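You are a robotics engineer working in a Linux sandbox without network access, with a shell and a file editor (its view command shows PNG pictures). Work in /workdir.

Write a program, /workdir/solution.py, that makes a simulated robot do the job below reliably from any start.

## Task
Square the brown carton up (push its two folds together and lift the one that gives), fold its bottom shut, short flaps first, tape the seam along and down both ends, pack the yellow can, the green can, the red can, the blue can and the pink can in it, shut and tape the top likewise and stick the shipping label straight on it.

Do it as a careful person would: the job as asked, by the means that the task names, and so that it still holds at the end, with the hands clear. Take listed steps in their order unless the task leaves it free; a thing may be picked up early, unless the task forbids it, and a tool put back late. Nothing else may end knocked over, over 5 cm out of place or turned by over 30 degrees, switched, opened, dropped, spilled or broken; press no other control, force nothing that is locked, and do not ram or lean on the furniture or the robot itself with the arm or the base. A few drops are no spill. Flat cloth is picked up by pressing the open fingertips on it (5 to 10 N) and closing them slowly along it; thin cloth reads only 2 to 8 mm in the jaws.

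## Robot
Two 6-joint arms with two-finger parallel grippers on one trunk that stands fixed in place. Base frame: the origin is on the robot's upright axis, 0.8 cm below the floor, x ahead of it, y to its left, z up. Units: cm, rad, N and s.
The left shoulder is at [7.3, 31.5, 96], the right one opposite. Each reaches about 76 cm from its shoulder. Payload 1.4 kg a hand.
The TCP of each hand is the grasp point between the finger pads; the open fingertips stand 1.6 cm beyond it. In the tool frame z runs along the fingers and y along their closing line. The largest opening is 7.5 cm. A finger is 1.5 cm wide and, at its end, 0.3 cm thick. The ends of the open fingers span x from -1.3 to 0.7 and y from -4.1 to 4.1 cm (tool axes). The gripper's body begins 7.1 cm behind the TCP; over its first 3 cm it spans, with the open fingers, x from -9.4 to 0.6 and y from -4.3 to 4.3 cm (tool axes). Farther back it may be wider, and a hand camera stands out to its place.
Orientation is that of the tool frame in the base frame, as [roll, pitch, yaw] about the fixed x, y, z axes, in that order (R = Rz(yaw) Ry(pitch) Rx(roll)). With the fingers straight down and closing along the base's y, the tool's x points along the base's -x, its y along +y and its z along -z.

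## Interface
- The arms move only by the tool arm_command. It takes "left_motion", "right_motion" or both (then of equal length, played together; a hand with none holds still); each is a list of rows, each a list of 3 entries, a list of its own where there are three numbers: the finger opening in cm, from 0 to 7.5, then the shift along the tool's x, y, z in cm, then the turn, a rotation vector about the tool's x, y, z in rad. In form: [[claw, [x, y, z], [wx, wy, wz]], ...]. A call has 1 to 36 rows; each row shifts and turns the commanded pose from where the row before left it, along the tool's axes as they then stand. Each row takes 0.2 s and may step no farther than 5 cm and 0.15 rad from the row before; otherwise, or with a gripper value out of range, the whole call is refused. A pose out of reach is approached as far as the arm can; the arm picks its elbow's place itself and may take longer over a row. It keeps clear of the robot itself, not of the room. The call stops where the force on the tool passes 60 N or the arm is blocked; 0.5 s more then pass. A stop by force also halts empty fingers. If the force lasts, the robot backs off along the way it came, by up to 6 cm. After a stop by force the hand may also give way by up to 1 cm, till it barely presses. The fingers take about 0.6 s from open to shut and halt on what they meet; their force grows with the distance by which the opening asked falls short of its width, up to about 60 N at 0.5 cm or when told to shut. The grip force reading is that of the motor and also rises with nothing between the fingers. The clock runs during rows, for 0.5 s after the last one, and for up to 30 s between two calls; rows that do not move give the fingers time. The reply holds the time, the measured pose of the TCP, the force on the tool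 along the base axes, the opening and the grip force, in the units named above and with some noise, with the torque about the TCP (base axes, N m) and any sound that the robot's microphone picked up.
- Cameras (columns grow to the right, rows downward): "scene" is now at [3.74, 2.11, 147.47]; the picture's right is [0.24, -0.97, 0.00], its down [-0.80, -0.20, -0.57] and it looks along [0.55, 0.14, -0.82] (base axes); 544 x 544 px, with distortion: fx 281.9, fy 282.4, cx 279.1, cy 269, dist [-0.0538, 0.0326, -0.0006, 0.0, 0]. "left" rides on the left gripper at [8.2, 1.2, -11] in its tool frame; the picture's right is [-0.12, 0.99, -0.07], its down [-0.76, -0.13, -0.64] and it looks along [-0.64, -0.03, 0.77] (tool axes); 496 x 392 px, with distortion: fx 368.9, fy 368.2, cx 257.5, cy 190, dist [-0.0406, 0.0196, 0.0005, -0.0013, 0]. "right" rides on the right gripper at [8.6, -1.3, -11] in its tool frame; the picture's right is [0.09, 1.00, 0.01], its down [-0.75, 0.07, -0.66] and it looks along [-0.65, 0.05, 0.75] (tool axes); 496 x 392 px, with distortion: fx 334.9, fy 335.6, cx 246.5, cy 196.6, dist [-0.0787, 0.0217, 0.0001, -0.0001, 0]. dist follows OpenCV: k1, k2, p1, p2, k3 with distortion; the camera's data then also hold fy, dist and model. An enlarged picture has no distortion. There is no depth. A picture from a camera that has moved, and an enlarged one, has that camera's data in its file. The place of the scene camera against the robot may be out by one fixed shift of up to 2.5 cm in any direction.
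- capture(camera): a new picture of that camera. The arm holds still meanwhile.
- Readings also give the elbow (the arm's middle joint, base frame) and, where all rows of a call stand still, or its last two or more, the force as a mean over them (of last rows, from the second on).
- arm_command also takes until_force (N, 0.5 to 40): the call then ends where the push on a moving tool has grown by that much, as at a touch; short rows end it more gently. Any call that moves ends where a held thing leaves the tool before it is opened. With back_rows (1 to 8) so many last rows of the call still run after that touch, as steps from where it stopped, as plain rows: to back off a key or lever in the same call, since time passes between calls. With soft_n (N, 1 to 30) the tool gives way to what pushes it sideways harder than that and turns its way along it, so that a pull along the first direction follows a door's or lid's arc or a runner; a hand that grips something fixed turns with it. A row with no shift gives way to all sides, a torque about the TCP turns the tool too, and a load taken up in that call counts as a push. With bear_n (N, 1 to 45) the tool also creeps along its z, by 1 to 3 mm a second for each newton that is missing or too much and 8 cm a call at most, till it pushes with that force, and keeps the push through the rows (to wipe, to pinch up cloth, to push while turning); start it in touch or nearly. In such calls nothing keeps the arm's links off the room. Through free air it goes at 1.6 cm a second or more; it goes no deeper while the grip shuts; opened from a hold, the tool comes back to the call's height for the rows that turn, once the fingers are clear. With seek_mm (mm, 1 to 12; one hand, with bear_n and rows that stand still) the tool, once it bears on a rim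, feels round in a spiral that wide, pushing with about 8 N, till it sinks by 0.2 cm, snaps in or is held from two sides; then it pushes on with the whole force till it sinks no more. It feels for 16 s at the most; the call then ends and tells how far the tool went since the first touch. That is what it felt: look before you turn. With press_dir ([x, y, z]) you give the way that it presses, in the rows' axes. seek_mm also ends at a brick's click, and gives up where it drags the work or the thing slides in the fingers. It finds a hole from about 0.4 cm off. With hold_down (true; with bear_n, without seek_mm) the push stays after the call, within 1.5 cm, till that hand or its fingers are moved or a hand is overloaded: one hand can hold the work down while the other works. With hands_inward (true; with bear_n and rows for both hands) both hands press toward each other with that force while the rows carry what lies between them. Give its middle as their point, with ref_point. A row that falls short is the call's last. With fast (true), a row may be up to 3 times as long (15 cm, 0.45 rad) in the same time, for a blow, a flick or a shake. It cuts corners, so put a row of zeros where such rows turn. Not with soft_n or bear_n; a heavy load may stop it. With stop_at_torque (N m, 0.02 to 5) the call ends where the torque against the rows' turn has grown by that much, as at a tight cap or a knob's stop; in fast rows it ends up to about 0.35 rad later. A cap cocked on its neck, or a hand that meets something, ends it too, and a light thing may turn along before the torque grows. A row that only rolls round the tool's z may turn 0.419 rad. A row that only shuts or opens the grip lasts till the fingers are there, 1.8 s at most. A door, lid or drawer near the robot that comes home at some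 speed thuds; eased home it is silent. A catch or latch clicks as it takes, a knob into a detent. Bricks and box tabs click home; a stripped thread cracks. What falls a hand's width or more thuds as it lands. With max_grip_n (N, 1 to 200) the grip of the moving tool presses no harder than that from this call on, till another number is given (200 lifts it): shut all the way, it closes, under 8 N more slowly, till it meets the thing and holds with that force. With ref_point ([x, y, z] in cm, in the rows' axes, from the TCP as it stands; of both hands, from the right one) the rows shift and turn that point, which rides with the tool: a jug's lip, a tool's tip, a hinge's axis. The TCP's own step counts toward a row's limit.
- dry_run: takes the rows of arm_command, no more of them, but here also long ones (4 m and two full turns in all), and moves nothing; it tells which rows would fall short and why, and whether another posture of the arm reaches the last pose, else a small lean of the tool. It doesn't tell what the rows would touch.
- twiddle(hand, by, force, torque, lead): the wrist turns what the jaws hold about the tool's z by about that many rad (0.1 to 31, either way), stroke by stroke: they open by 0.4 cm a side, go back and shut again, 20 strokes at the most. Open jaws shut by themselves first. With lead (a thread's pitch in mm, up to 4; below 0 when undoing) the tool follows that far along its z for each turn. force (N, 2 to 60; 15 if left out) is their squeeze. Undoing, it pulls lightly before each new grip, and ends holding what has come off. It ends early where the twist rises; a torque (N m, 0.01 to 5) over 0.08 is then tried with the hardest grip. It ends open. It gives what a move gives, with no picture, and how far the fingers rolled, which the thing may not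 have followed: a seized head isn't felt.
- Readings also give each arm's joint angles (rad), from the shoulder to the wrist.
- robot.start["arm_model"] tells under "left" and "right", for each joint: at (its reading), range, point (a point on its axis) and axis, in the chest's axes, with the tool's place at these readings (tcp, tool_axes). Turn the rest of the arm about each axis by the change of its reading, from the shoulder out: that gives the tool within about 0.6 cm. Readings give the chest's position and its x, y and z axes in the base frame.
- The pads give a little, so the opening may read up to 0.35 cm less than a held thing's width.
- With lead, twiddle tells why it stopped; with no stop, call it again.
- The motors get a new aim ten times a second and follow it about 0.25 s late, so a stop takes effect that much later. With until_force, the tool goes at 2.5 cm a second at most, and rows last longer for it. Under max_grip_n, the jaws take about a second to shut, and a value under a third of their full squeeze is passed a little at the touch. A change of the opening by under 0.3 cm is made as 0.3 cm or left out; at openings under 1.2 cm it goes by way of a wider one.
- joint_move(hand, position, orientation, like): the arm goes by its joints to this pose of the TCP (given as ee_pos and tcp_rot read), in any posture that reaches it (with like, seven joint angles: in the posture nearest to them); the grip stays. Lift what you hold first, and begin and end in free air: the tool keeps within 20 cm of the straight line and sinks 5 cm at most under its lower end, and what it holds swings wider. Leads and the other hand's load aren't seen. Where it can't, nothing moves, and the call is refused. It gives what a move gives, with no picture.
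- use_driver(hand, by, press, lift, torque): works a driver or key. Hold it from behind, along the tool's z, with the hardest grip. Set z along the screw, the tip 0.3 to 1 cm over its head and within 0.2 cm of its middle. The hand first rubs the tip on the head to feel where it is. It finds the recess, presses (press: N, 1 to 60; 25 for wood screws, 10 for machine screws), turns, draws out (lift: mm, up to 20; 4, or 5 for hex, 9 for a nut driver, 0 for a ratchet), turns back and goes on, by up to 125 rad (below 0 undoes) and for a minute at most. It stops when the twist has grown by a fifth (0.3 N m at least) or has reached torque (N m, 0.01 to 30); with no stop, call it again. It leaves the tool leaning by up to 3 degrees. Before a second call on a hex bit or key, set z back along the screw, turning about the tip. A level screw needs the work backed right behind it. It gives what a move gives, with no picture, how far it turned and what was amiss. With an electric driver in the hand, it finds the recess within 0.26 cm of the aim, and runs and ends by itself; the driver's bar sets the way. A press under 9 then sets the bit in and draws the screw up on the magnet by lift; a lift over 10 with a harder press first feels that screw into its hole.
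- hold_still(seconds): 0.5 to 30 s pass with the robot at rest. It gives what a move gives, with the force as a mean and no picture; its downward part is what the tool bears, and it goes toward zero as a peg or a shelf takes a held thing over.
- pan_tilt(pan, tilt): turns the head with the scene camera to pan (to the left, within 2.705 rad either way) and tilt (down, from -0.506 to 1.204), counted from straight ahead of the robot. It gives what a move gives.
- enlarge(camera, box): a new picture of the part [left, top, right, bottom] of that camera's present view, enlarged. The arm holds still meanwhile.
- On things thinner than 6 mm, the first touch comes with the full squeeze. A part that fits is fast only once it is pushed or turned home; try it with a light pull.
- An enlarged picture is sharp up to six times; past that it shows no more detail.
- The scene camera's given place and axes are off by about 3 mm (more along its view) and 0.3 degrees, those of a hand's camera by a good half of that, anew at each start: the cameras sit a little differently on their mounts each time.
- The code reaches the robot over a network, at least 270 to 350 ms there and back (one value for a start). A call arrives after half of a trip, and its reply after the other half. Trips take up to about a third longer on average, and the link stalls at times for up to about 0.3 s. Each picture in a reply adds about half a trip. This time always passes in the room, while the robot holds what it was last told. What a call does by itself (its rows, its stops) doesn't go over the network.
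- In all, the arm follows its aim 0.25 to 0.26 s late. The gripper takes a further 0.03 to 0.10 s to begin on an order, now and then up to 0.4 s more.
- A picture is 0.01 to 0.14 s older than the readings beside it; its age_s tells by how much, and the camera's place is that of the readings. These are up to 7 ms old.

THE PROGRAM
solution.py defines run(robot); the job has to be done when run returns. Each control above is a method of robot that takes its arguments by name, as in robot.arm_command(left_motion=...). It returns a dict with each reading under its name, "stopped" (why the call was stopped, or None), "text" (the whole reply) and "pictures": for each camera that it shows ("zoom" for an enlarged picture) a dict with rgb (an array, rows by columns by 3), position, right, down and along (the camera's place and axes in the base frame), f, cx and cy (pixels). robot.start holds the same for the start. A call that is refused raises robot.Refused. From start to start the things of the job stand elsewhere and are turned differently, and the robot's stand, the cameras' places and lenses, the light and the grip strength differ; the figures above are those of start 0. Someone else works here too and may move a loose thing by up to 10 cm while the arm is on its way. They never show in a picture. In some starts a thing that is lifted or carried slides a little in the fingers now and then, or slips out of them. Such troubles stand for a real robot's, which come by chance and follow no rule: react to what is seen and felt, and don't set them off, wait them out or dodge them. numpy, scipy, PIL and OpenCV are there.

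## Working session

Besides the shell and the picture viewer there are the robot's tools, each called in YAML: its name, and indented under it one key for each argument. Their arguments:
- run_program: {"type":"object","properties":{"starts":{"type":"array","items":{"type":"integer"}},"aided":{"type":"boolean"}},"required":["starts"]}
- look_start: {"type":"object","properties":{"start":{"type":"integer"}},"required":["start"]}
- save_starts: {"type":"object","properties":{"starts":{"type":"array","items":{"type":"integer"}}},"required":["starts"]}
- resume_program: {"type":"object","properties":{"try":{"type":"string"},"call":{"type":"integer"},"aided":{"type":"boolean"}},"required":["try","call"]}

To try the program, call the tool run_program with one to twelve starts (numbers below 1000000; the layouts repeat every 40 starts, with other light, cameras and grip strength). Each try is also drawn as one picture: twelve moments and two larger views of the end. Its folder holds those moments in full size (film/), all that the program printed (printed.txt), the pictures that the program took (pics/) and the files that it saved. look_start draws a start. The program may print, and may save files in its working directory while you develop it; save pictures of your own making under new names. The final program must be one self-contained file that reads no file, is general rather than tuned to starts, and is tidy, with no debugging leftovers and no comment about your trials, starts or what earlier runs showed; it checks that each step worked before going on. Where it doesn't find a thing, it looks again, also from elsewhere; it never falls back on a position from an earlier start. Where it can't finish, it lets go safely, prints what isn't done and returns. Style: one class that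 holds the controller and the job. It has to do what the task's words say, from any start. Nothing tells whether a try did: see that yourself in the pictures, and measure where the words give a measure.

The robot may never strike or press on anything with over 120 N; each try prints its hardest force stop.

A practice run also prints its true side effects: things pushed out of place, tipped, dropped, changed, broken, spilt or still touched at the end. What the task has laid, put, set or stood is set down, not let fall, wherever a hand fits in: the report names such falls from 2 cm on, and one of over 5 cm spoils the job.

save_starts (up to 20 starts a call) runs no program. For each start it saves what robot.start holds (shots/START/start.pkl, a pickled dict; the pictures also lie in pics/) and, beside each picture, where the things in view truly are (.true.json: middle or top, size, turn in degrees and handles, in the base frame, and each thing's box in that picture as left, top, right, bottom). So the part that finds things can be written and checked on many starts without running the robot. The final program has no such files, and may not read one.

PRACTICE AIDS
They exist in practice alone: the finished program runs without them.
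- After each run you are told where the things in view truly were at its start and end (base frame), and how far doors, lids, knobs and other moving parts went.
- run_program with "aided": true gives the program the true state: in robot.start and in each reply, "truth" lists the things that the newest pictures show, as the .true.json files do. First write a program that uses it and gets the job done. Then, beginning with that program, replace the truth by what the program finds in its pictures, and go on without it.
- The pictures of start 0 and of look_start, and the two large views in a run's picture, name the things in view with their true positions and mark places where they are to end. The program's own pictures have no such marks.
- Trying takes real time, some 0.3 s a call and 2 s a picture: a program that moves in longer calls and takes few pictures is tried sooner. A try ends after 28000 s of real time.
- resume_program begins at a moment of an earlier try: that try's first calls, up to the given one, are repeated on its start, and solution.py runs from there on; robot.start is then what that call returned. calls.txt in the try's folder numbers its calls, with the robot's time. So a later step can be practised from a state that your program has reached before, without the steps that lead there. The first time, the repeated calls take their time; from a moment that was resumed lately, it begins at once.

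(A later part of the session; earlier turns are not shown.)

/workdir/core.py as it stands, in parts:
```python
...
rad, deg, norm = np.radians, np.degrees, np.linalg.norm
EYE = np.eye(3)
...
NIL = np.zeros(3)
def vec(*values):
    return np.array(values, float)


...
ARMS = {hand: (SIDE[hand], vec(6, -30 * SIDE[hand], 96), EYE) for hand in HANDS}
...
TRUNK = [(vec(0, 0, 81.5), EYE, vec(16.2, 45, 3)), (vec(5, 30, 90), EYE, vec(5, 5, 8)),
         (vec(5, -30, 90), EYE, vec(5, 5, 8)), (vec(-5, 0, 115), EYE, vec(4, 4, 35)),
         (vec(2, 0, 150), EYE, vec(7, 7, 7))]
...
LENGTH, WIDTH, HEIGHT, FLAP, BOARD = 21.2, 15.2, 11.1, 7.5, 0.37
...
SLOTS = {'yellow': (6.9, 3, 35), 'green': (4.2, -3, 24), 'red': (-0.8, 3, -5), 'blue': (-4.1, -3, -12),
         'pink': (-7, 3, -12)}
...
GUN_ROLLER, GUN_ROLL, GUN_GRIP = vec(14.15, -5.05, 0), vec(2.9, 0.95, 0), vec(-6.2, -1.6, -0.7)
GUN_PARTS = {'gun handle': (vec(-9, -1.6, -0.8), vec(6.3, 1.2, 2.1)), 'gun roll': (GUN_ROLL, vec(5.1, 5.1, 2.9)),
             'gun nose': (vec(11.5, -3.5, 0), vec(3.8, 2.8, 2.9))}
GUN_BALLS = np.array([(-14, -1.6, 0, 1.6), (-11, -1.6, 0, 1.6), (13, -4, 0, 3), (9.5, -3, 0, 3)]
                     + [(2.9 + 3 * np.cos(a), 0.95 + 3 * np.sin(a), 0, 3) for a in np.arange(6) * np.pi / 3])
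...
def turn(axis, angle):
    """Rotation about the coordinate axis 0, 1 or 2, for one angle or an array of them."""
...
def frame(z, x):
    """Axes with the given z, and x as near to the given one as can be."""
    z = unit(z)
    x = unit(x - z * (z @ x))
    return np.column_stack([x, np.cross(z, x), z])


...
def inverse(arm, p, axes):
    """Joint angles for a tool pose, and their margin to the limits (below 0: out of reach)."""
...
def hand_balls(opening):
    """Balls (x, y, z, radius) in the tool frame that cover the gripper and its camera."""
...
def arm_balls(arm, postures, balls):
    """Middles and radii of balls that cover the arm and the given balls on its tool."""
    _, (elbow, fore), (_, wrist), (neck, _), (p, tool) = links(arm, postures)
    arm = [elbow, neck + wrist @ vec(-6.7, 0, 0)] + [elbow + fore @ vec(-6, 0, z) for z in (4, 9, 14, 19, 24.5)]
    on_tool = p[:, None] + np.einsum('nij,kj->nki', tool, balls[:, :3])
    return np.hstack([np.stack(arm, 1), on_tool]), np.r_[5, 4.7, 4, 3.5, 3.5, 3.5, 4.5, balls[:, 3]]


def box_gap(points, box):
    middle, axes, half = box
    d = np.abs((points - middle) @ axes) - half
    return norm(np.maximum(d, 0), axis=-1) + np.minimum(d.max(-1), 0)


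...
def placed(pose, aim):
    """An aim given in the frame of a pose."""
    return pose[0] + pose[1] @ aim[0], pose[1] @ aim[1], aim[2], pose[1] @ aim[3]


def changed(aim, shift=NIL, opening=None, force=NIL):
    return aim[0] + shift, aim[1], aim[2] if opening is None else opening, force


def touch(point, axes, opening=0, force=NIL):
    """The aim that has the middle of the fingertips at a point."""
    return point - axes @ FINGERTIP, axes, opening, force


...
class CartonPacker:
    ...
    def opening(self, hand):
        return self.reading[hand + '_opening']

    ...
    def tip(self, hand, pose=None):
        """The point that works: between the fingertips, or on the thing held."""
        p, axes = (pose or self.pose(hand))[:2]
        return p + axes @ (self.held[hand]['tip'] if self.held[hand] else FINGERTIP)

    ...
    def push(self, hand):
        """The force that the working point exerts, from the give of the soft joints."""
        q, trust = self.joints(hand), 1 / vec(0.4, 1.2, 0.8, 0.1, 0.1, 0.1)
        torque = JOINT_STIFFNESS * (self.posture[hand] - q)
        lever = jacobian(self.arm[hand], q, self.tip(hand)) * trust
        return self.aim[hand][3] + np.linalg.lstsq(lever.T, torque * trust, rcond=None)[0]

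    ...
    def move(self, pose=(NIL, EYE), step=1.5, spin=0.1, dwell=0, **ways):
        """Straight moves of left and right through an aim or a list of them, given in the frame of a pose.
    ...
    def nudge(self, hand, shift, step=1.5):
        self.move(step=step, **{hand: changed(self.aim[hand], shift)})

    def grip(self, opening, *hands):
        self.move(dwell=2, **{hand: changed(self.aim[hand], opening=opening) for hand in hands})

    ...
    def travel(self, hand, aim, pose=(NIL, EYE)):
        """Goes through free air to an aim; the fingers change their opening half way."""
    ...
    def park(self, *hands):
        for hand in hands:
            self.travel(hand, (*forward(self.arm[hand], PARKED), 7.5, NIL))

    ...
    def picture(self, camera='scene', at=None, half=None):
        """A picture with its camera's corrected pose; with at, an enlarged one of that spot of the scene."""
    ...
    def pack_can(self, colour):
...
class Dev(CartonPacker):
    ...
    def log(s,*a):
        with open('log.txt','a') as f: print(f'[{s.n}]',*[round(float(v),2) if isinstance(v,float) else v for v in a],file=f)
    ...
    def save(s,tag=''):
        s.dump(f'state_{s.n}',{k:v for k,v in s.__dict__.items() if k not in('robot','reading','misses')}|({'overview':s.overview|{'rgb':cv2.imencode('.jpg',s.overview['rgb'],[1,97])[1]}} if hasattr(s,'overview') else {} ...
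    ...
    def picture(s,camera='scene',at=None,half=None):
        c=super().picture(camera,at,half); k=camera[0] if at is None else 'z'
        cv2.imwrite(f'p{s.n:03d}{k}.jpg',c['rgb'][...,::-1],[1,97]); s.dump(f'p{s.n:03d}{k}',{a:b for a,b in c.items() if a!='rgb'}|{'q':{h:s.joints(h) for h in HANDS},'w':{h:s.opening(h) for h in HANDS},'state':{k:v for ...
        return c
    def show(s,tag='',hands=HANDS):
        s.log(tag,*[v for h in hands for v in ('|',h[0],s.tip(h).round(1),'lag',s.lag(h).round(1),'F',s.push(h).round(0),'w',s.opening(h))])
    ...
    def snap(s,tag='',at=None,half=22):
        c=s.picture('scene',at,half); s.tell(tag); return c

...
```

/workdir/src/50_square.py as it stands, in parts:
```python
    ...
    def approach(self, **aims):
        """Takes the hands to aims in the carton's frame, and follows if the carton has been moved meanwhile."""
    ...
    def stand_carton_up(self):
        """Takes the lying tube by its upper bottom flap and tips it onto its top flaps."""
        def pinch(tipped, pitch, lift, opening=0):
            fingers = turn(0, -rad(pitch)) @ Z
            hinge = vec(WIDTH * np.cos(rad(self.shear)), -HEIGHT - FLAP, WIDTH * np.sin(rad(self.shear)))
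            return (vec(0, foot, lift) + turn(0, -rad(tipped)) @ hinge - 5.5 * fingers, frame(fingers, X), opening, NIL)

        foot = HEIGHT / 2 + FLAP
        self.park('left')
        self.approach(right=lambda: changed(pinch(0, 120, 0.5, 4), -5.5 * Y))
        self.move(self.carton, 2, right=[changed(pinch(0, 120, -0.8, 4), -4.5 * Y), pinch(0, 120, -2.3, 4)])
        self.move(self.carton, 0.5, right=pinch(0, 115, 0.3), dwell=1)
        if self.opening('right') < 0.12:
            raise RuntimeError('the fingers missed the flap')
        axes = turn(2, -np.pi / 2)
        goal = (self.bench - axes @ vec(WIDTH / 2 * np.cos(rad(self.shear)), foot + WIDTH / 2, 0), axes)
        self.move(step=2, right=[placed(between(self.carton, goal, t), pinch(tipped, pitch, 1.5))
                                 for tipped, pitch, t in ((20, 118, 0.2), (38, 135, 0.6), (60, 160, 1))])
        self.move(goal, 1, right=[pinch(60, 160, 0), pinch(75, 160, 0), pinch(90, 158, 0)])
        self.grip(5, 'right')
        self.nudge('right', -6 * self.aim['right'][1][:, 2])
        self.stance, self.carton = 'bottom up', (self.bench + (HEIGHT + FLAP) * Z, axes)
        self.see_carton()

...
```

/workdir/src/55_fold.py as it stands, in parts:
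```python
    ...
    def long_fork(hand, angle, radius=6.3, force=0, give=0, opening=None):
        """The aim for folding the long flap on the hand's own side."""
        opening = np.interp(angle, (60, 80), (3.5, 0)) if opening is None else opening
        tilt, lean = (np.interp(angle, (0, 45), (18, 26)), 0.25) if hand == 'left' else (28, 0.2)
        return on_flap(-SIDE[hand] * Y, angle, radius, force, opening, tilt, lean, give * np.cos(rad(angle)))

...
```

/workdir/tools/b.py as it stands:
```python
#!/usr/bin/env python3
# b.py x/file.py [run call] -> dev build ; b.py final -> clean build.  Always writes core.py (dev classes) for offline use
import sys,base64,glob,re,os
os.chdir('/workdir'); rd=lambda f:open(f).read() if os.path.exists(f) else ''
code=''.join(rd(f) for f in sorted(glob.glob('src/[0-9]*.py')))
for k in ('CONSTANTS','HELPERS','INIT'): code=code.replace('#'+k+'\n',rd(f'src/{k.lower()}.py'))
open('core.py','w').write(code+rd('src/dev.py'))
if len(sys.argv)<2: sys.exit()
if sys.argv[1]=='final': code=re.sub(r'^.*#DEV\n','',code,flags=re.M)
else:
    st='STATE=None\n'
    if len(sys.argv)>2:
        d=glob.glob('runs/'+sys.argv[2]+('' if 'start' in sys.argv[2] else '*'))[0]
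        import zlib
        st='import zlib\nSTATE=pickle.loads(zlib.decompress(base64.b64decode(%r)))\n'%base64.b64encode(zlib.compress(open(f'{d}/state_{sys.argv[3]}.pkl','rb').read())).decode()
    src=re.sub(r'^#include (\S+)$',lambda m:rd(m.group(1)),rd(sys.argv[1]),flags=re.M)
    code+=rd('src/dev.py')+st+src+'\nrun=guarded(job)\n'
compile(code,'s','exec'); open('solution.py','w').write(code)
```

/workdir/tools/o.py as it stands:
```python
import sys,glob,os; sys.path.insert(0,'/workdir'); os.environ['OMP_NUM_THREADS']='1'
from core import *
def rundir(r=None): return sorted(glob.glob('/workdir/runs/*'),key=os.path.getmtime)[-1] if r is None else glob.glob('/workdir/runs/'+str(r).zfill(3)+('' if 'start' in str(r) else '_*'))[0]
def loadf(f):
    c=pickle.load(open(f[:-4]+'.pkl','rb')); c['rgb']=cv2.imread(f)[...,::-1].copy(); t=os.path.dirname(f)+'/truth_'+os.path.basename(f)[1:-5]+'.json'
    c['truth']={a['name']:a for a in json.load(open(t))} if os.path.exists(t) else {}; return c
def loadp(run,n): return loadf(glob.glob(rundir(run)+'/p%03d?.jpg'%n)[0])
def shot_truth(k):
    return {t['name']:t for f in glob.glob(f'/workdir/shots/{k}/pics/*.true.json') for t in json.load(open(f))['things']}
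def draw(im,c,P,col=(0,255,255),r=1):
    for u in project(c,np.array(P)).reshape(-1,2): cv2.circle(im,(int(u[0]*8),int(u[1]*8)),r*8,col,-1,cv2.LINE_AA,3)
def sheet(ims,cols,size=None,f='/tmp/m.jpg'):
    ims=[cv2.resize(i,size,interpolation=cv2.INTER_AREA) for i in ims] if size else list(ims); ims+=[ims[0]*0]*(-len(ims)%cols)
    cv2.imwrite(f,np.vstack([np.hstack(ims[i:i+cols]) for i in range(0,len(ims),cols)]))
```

```bash
cd /workdir; python3 - <<'E'
import sys; sys.path[:0]=['/workdir/tools']
from o import *
M=lambda h,a:round(float(inverse(ARMS[h],*a[:2])[1]),2)
for c,yaw in (((40,-1),-18),((40,-1),-10),((43,0),-12),((40,3),-12)):
  for z in (7.4,11.3,22):
    P=(vec(*c,73.6+z),turn(2,rad(yaw)))
    r=[M('right',placed(P,touch(-7.8*Y,turn(1,rad(a))@frame(Y,-Z)))) for a in (-90,0,90)]+[M('right',placed(P,touch(-7.8*Y,frame(Y-0.4*Z,k*X)))) for k in (1,-1)]
    l=[M('left',placed(P,touch(7.8*Y,turn(1,-rad(a))@frame(-Y-0.4*Z,-X)))) for a in (0,20,40)]+[M('left',placed(P,touch(7.8*Y,frame(-Y-0.35*Z+0.2*X,-X))))]
    print(c,yaw,z,r,l)
RG=frame(vec(0.28,0,-0.96),X)
def G(x,z,l):
    A=turn(1,-rad(l))@np.c_[-Z,X,-Y]; return vec(x,0,z)+A@(GUN_GRIP-GUN_ROLLER),A@RG,0,NIL
W=[(14.5,3,12),(12,-6,8),(12,1.5,14),(6,2,5),(0,2,20),(-8,2,42),(-12,1,47),(-12,-6.3,47),(-13.5,-9.5,38),(-16,-6,30)]
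for h in (18.6,11.4):
  for c,yaw in (((40,-1),-18),((40,-1),-8),((43,0),-13),((46,0),-13),((42,5),-8),((38,0),-13)):
    P=(vec(*c,73.6+h),turn(2,rad(yaw))); A=[placed(P,G(*w)) for w in W]; q=np.array([inverse(ARMS['right'],*a[:2])[0] for a in A]); p,r=arm_balls(ARMS['right'],q,hand_balls(2))
    print(h,c,yaw,[M('right',a) for a in A],np.min([(box_gap(p,b)-r).min(1) for b in TRUNK],0)[-5:].round(1),M('left',placed(P,touch(vec(-6.5,0,0),frame(0.3*X-Z,-X)))))
E
```

```text
(40, -1) -18 7.4 [-0.79, -0.49, -0.42, 0.0, 0.54] [0.36, 0.32, 0.27, 0.3]
(40, -1) -18 11.3 [-0.71, -0.35, -0.33, 0.0, 0.54] [0.29, 0.32, 0.27, 0.3]
(40, -1) -18 22 [-0.14, 0.24, 0.07, 0.0, 0.54] [-0.03, 0.32, 0.27, 0.3]
(40, -1) -10 7.4 [-0.63, -0.34, -0.27, -0.25, 0.44] [0.35, 0.34, 0.34, 0.34]
(40, -1) -10 11.3 [-0.55, -0.22, -0.19, -0.25, 0.44] [0.35, 0.34, 0.34, 0.34]
(40, -1) -10 22 [-0.05, 0.25, 0.16, -0.25, 0.44] [0.35, 0.34, 0.34, 0.34]
(43, 0) -12 7.4 [-0.52, -0.25, -0.18, -0.17, 0.47] [0.35, 0.33, 0.3, 0.31]
(43, 0) -12 11.3 [-0.44, -0.14, -0.11, -0.17, 0.47] [0.35, 0.33, 0.3, 0.31]
(43, 0) -12 22 [0.01, 0.31, 0.21, -0.17, 0.47] [0.13, 0.33, 0.3, 0.31]
(40, 3) -12 7.4 [-0.62, -0.35, -0.28, -0.02, 0.54] [0.36, 0.32, 0.27, 0.3]
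(40, 3) -12 11.3 [-0.54, -0.22, -0.2, -0.02, 0.54] [0.36, 0.32, 0.27, 0.3]
(40, 3) -12 22 [-0.05, 0.28, 0.15, -0.02, 0.54] [0.1, 0.32, 0.27, 0.3]
18.6 (40, -1) -18 [0.53, 0.66, 0.73, 0.71, 1.05, 0.82, 0.76, 0.52, 0.49, 0.66] [8.6 2.5 2.5 4.7 5.9] 0.55
18.6 (40, -1) -8 [0.22, 0.52, 0.57, 0.55, 0.8, 0.73, 0.61, 0.35, 0.34, 0.54] [10.8  4.9  4.9  7.   8. ] 0.5
18.6 (43, 0) -13 [0.14, 0.59, 0.5, 0.52, 0.9, 0.81, 0.71, 0.46, 0.45, 0.63] [12.4  6.2  6.2  8.6  9.8] 0.51
18.6 (46, 0) -13 [-0.09, 0.42, 0.27, 0.29, 0.85, 0.85, 0.72, 0.48, 0.48, 0.66] [14.5  9.3  9.3 11.6 12.7] 0.47
18.6 (42, 5) -8 [-0.04, 0.48, 0.32, 0.35, 0.91, 0.88, 0.76, 0.53, 0.52, 0.7] [11.5  5.7  5.7  8.   9.2] 0.57
18.6 (38, 0) -13 [0.51, 0.62, 0.68, 0.66, 0.99, 0.78, 0.71, 0.46, 0.44, 0.61] [7.4 1.  1.  3.3 4.5] 0.55
11.4 (40, -1) -18 [0.67, 0.66, 0.73, 0.71, 0.9, 0.56, 0.52, 0.36, 0.33, 0.44] [8.6 2.5 2.5 2.5 5.9] 0.82
11.4 (40, -1) -8 [0.53, 0.52, 0.57, 0.55, 0.8, 0.46, 0.35, 0.15, 0.14, 0.29] [10.8  4.9  4.   2.8  6.9] 0.76
11.4 (43, 0) -13 [0.56, 0.59, 0.64, 0.62, 0.9, 0.56, 0.47, 0.29, 0.29, 0.41] [12.4  6.2  5.3  4.   7.5] 0.78
11.4 (46, 0) -13 [0.31, 0.57, 0.63, 0.6, 0.85, 0.6, 0.48, 0.32, 0.32, 0.44] [14.2  9.3  7.   6.2  9. ] 0.74
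11.4 (42, 5) -8 [0.37, 0.61, 0.66, 0.64, 0.91, 0.63, 0.53, 0.37, 0.37, 0.48] [11.5  5.7  5.2  3.8  7.4] 0.84
11.4 (38, 0) -13 [0.63, 0.62, 0.68, 0.66, 0.88, 0.52, 0.46, 0.29, 0.26, 0.38] [7.4 1.  1.  2.4 4.5] 0.82
```

```bash
cd /workdir; python3 - <<'E'
import sys; sys.path[:0]=['/workdir/tools']
from o import *
M=lambda h,a:round(float(inverse(ARMS[h],*a[:2])[1]),2)
R=lambda P,a,t:M('right',placed(P,touch(-7.8*Y,turn(0,-rad(t))@turn(1,rad(a))@frame(Y,X))))
L=lambda P,f:M('left',placed(P,touch(7.8*Y,frame(-Y-0.4*np.cos(rad(f))*Z+0.4*np.sin(rad(f))*X,-X-np.sin(rad(f))*Z))))
for c in ((40,-1),(43,0),(45,2),(43,4)):
 for yaw in (-12,-18,-24):
    P=lambda z:(vec(*c,73.2+z),turn(2,rad(yaw)))
    print(c,yaw,'start',[R(P(11.3),0,t) for t in (10,15,20,25)],'high',[R(P(27),0,t) for t in (15,)],[R(P(z),a,0) for z in (27,31) for a in (0,180)],'end',R(P(7.4),180,22),'L',[L(P(z),f) for z,f in ((7.4,20),(11.3,20),(30,20),(30,60))])
E
```

```text
(40, -1) -12 start [0.1, -0.04, -0.15, -0.23] high [-0.04] [0.23, 0.25, 0.36, 0.25] end 0.46 L [0.33, 0.33, 0.33, 0.3]
(40, -1) -18 start [-0.17, 0.12, 0.03, -0.04] high [0.12] [0.21, 0.3, 0.28, 0.37] end 0.55 L [0.32, 0.32, 0.13, 0.22]
(40, -1) -24 start [-0.36, -0.08, 0.17, 0.11] high [0.24] [0.14, 0.26, 0.22, 0.47] end 0.5 L [0.33, 0.33, -0.37, 0.17]
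(43, 0) -12 start [0.11, -0.03, -0.14, -0.22] high [-0.03] [0.27, 0.28, 0.37, 0.28] end 0.48 L [0.33, 0.33, 0.33, 0.27]
(43, 0) -18 start [-0.02, 0.12, 0.03, -0.04] high [0.12] [0.24, 0.35, 0.39, 0.4] end 0.56 L [0.32, 0.32, -0.13, 0.2]
(43, 0) -24 start [-0.19, 0.06, 0.16, 0.11] high [0.23] [0.23, 0.3, 0.32, 0.49] end 0.6 L [0.19, 0.11, -0.52, 0.16]
(45, 2) -12 start [0.16, 0.02, -0.08, -0.16] high [0.02] [0.3, 0.32, 0.42, 0.32] end 0.5 L [0.32, 0.32, 0.09, 0.23]
(45, 2) -18 start [0.05, 0.16, 0.07, 0.0] high [0.16] [0.27, 0.39, 0.49, 0.45] end 0.59 L [0.33, 0.31, -0.43, 0.17]
(45, 2) -24 start [-0.09, 0.14, 0.19, 0.13] high [0.25] [0.25, 0.34, 0.42, 0.49] end 0.63 L [-0.19, -0.26, -0.6, 0.03]
(43, 4) -12 start [0.12, 0.1, 0.0, -0.07] high [0.1] [0.28, 0.38, 0.49, 0.38] end 0.55 L [0.32, 0.32, 0.04, 0.2]
(43, 4) -18 start [-0.04, 0.21, 0.14, 0.07] high [0.21] [0.26, 0.36, 0.44, 0.49] end 0.65 L [0.34, 0.29, -0.51, 0.16]
(43, 4) -24 start [-0.16, 0.07, 0.24, 0.19] high [0.3] [0.24, 0.32, 0.38, 0.49] end 0.54 L [-0.04, -0.12, -0.69, -0.14]
```

```bash
cd /workdir; cat >> src/55_fold.py <<'E'

    def turn_carton_over(self):
        """Lifts it between a left fingertip, as the pivot, and the open right fingers, which roll it round."""
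        def pivot(height, gap=0, force=0):
            way = turn(1, -rad(np.interp(height, (12, 29), (20, 60)))) @ -Z
            return touch(vec(0, wall + gap, height), frame(0.4 * way - Y, -X - way[0] * Z), 0, -force * Y)

        def roller(height, roll, tilt, gap=0, force=0):
            axes = turn(0, -rad(tilt)) @ turn(1, rad(roll + 12)) @ frame(Y, X)
            return touch(vec(0, -wall - gap - 2.6 * np.sin(rad(tilt)), height), axes, 5, force * Y)

        wall, start, top, end, squeeze = (WIDTH + BOARD) / 2, 11.4, 29, 7.6, 10
        down = (-(HEIGHT + FLAP) * Z, EYE)
        self.approach(left=lambda: placed(down, pivot(start + 2, 4)), right=lambda: placed(down, roller(start + 2, 0, 18, 4)))
        foot, goal = (self.carton[0] + down[0], self.carton[1]), (self.bench, turn(2, rad(-16)))
        self.move(foot, 0.7, left=[pivot(start, 2), pivot(start), pivot(start, 0, squeeze)],
                  right=[roller(start, 0, 18, 2), roller(start, 0, 18), roller(start, 0, 18, 0, squeeze)], dwell=1)
        self.show('squeezed')  #DEV
        self.move(left=[placed(foot, pivot(20, 0, squeeze)), placed(goal, pivot(top, 0, squeeze))],
                  right=[placed(foot, roller(20, 0, 13, 0, squeeze)), placed(goal, roller(top, 0, 0, 0, squeeze))])
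        self.show('lifted'); self.snap('lifted', goal[0] + 29 * Z)  #DEV
        self.move(goal, right=[roller(top, roll, 0, 0, squeeze) for roll in range(30, 181, 30)])
        self.show('rolled'); self.snap('rolled', goal[0] + 29 * Z)  #DEV
        self.move(goal, left=[pivot(height, 0, squeeze) for height in (18, end + 1)],
                  right=[roller(height, 180, 20, 0, squeeze) for height in (18, end + 1)])
        self.move(goal, 0.5, left=[pivot(end - 0.3, 0, squeeze), pivot(end - 0.3)],
                  right=[roller(end - 0.3, 180, 20, 0, squeeze), roller(end - 0.3, 180, 20)])
        self.move(goal, left=[pivot(end, 2), pivot(end + 6, 4)], right=[roller(end, 180, 20, 2), roller(end + 6, 180, 20, 4)])
        self.stance, self.flaps = 'upright', np.zeros(4)
        self.carton, self.shear = (goal[0] + (HEIGHT + BOARD) * Z, goal[1]), 180 - self.shear
        self.see_carton()
E
cat > src/60_tape.py <<'E'

    # ------------------------------------------------------------------ taping

    def take_gun(self):
        grasp = (GUN_GRIP, frame(vec(0.28, 0, -0.96), X), 5.5, NIL)
        for _ in range(4):
            before = self.gun
            self.travel('right', changed(grasp, 9 * Z), self.gun)
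            self.see_gun('right')
            if norm(self.gun[0] - before[0]) < 1.5:
                self.move(self.gun, 2, right=[changed(grasp, 5 * Z), grasp])
                self.grip(0, 'right')
                if 1.5 < self.opening('right') < 3:
                    self.hold_gun_at(*grasp[:2])
                    for part in GUN_PARTS:
                        del self.obstacles[part]
                    self.nudge('right', 13 * Z)
                    return
                self.grip(5.5, 'right')
                self.nudge('right', 9 * Z)
        raise RuntimeError('the tape gun could not be gripped')

    def hold_gun_at(self, p, axes):
        """Notes the tool's pose in the gun's frame."""
        self.held['right'] = {'grasp': (p, axes, 0, NIL), 'tip': (GUN_ROLLER - p) @ axes, 'weight': 4.5,
                              'middle': (vec(2, -0.5, 0) - p) @ axes,
                              'balls': np.c_[(GUN_BALLS[:, :3] - p) @ axes, GUN_BALLS[:, 3]]}

    def put_gun_back(self):
        grasp = self.held['right']['grasp']
        self.travel('right', changed(grasp, 11 * Z), self.gun)
        self.move(self.gun, right=changed(grasp, 1.5 * Z))
        self.move(self.gun, 0.5, right=changed(grasp, 0.3 * Z))
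        self.held['right'] = None
        self.move(self.gun, right=grasp, dwell=2)
        self.grip(5, 'right')
        self.nudge('right', 9 * Z)
        self.see_gun('right')

    def roller_at(self, x, z, lean, along=0, up=0):
        """The aim (carton frame) with the roller over the seam and the handle leaning toward the robot."""
        axes = turn(1, -rad(lean)) @ np.c_[-Z, X, -Y]
        aim = placed((vec(x, 0, z) - axes @ GUN_ROLLER, axes), self.held['right']['grasp'])
        return changed(aim, force=vec(along, 0, up))

    def roll(self, *waypoints, step=0.5, dwell=0):
        """Moves the gun while the left hand leans against its push; gives the roller's x and z, and the replies."""
        hold, along = self.aim['left'], self.carton[1][:, 0]
        aims = [placed(self.carton, self.roller_at(*waypoint)) for waypoint in waypoints]
        text = self.move(step=step, dwell=dwell, right=aims,
                         left=[changed(hold, force=hold[3] * Z - along * (aim[3] @ along)) for aim in aims])
        x, y, z = (self.tip('right') - self.carton[0]) @ self.carton[1]
        self.log('roll', vec(*waypoints[-1]), 'at', vec(x, y, z), 'F', (self.push('right') @ self.carton[1]).round())  #DEV
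        return x, z, text

    @staticmethod
    def across_seam(height, opening, force=0):
        """The left hand's aim with one fingertip on each long flap, at the near end."""
        return touch(vec(-6.5, 0, height + 0.2), frame(0.3 * X - Z, -X), opening, -force * Z)

    def hold_flaps_shut(self):
        self.approach(left=lambda: self.across_seam(8.5, 7.5))
        self.move(self.carton, 1, dwell=3, left=[self.across_seam(*waypoint) for waypoint in (
            (7, 7.5), (3.6, 7.5), (2, 6.3, 4), (1, 5.7, 8), (0, 5.5, 24), (0, 3, 24))])

    def tape_seam(self):
        """With the flaps held shut: up the far end, along the seam and down the near end, feeling for both edges."""
        def beside_seam(height, force=0):
            return touch(vec(-2, 6.3, height + 0.2), self.long_fork('left', 90)[1], 0, -force * Z)

        self.flaps[:] = 90
        self.see_carton()
        self.travel('right', self.roller_at(14.5, 3, 12), self.carton)
        self.snap('gun', self.tip('right') + 8 * Z, 14)  #DEV
        self.move(self.carton, right=[self.roller_at(14, -6, 8), self.roller_at(12.4, -6, 8)])
        wall = self.roll((11.8, -6, 8, -5), dwell=2)[0]
        wall = self.roll((wall, -5, 8, -5, 1), (wall, -1, 14, -4.5, 1), step=0.4)[0]
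        for height in np.arange(-0.5, 4, 0.4):
            x, top, _ = self.roll((wall, height, 14, -4.5, 1), step=0.2)
            if x < wall - 1:
                break
        x, top, _ = self.roll((x, top, 14, -1, -5))
        top = self.roll((wall - 5, top, 5, -1, -6))[1]
        self.move(left=[changed(self.aim['left']), changed(self.aim['left'], 3 * Z - self.carton[1][:, 0])])
        self.move(self.carton, left=[changed(beside_seam(3), vec(-4, 1, 0)), beside_seam(3), beside_seam(0), beside_seam(0, 20)])
        self.snap('hold2', self.carton[0], 16)  #DEV
        top = self.roll((0, top, 20, -1, -6), (-8, top, 42, -1, -6), step=0.6)[1]
        for place in np.arange(-9.5, -16, -0.5):
            x, z, _ = self.roll((place, top, 45, -1, -6), step=0.25)
            if z < top - 0.8:
                break
        x = self.roll((x, top - 2, 47, 0, -1.5), (x, top - 2.3, 47, 4, -1.5), step=0.4)[0]
        x, z, _ = self.roll((x, top - 7.2, 47, 4.5, -1.5), step=0.4)
        for out, down, lean in ((1.2, 0.3, 45), (1.5, 2, 40), (1.7, 3.2, 36), (2.5, 3.2, 30), (3.5, 3.2, 22)):
            if 'snap' in self.roll((x - out, z - down, lean), step=0.7)[2]:
                break
        else:
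            raise RuntimeError('the tape was not cut')
        self.roll((-15.5, z, 35), (-15.5, 5, 35), step=1.5)
        self.move(self.carton, left=[beside_seam(0), beside_seam(7)])
E
sed -i 's/foot + WIDTH \/ 2, 0), axes)/foot + WIDTH \/ 2 * np.sin(rad(self.shear)), 0), axes)/; s/        axes = turn(2, -np.pi \/ 2)/        axes = turn(2, rad(-45 - self.shear \/ 2))/' src/50_square.py
cat > x/a.py <<'E'
#include x/stubs.py
def job(s):
    s.picture()
    for f in (s.take_gun,s.hold_flaps_shut,s.tape_seam,s.put_gun_back,lambda:s.park('left'),s.see_carton,s.turn_carton_over):
        f(); s.save(f.__name__)
    s.park('right')
    for c in SLOTS: s.pack_can(c); s.save(c)
E
python3 tools/b.py x/a.py 070 162; python3 tools/fake.py 067_start18
```

```text
208 ['tape_seam:1086', 'roll:1047', 'move:381', 'play:355'] gap,body,margins [11.19  0.36  0.69  0.89] pair [ 0. 17.] rows [0 1 0 0] 2
209 ['tape_seam:1086', 'roll:1047', 'move:381', 'play:355'] gap,body,margins [11.21 -0.15  0.69  0.89] pair [ 0. 17.] rows [0 1 0 0] 2
210 ['tape_seam:1089', 'roll:1047', 'move:381', 'play:355'] gap,body,margins [11.32 -0.78  0.57  0.78] pair [ 0. 17.] rows [5 6 8 8] 9
211 ['tape_seam:1090', 'roll:1047', 'move:381', 'play:355'] gap,body,margins [12.35 -0.38  0.56  0.61] pair [ 9. 11.] rows [12 12 12 12] 13
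212 ['tape_seam:1092', 'roll:1047', 'move:381', 'play:355'] gap,body,margins [12.7  -1.27  0.61  0.65] pair [ 0. 17.] rows [1 1 0 0] 2
213 ['tape_seam:1092', 'roll:1047', 'move:381', 'play:355'] gap,body,margins [12.94 -0.22  0.66  0.62] pair [ 0. 17.] rows [0 0 0 2] 3
[216] FAILED RuntimeError: the tape was not cut
[216] CHECKPOINT end t 428.0
```

```bash
cd /workdir && ls && ls src tools x && wc -l src/*
```

```text
core.py
exp
lib0.py
pics
runs
shots
solution.py
src
start0
tools
x
src:
00_head.py
10_motion.py
20_calib.py
40_cans.py
50_square.py
55_fold.py
60_tape.py
constants.py
dev.py
helpers.py
init.py

tools:
b.py
cal3.py
cal4.py
cal_ba.py
cal_ba2.py
cal_data.py
fake.py
fake_old.py
fitballs.py
last.sh
layouts.py
mk.py
mont.py
o.py
off.py

x:
a.py
cal.py
stubs.py
  191 src/00_head.py
  208 src/10_motion.py
  173 src/20_calib.py
   97 src/40_cans.py
  146 src/50_square.py
  109 src/55_fold.py
  100 src/60_tape.py
   15 src/constants.py
   43 src/dev.py
   58 src/helpers.py
    3 src/init.py
 1143 total
```

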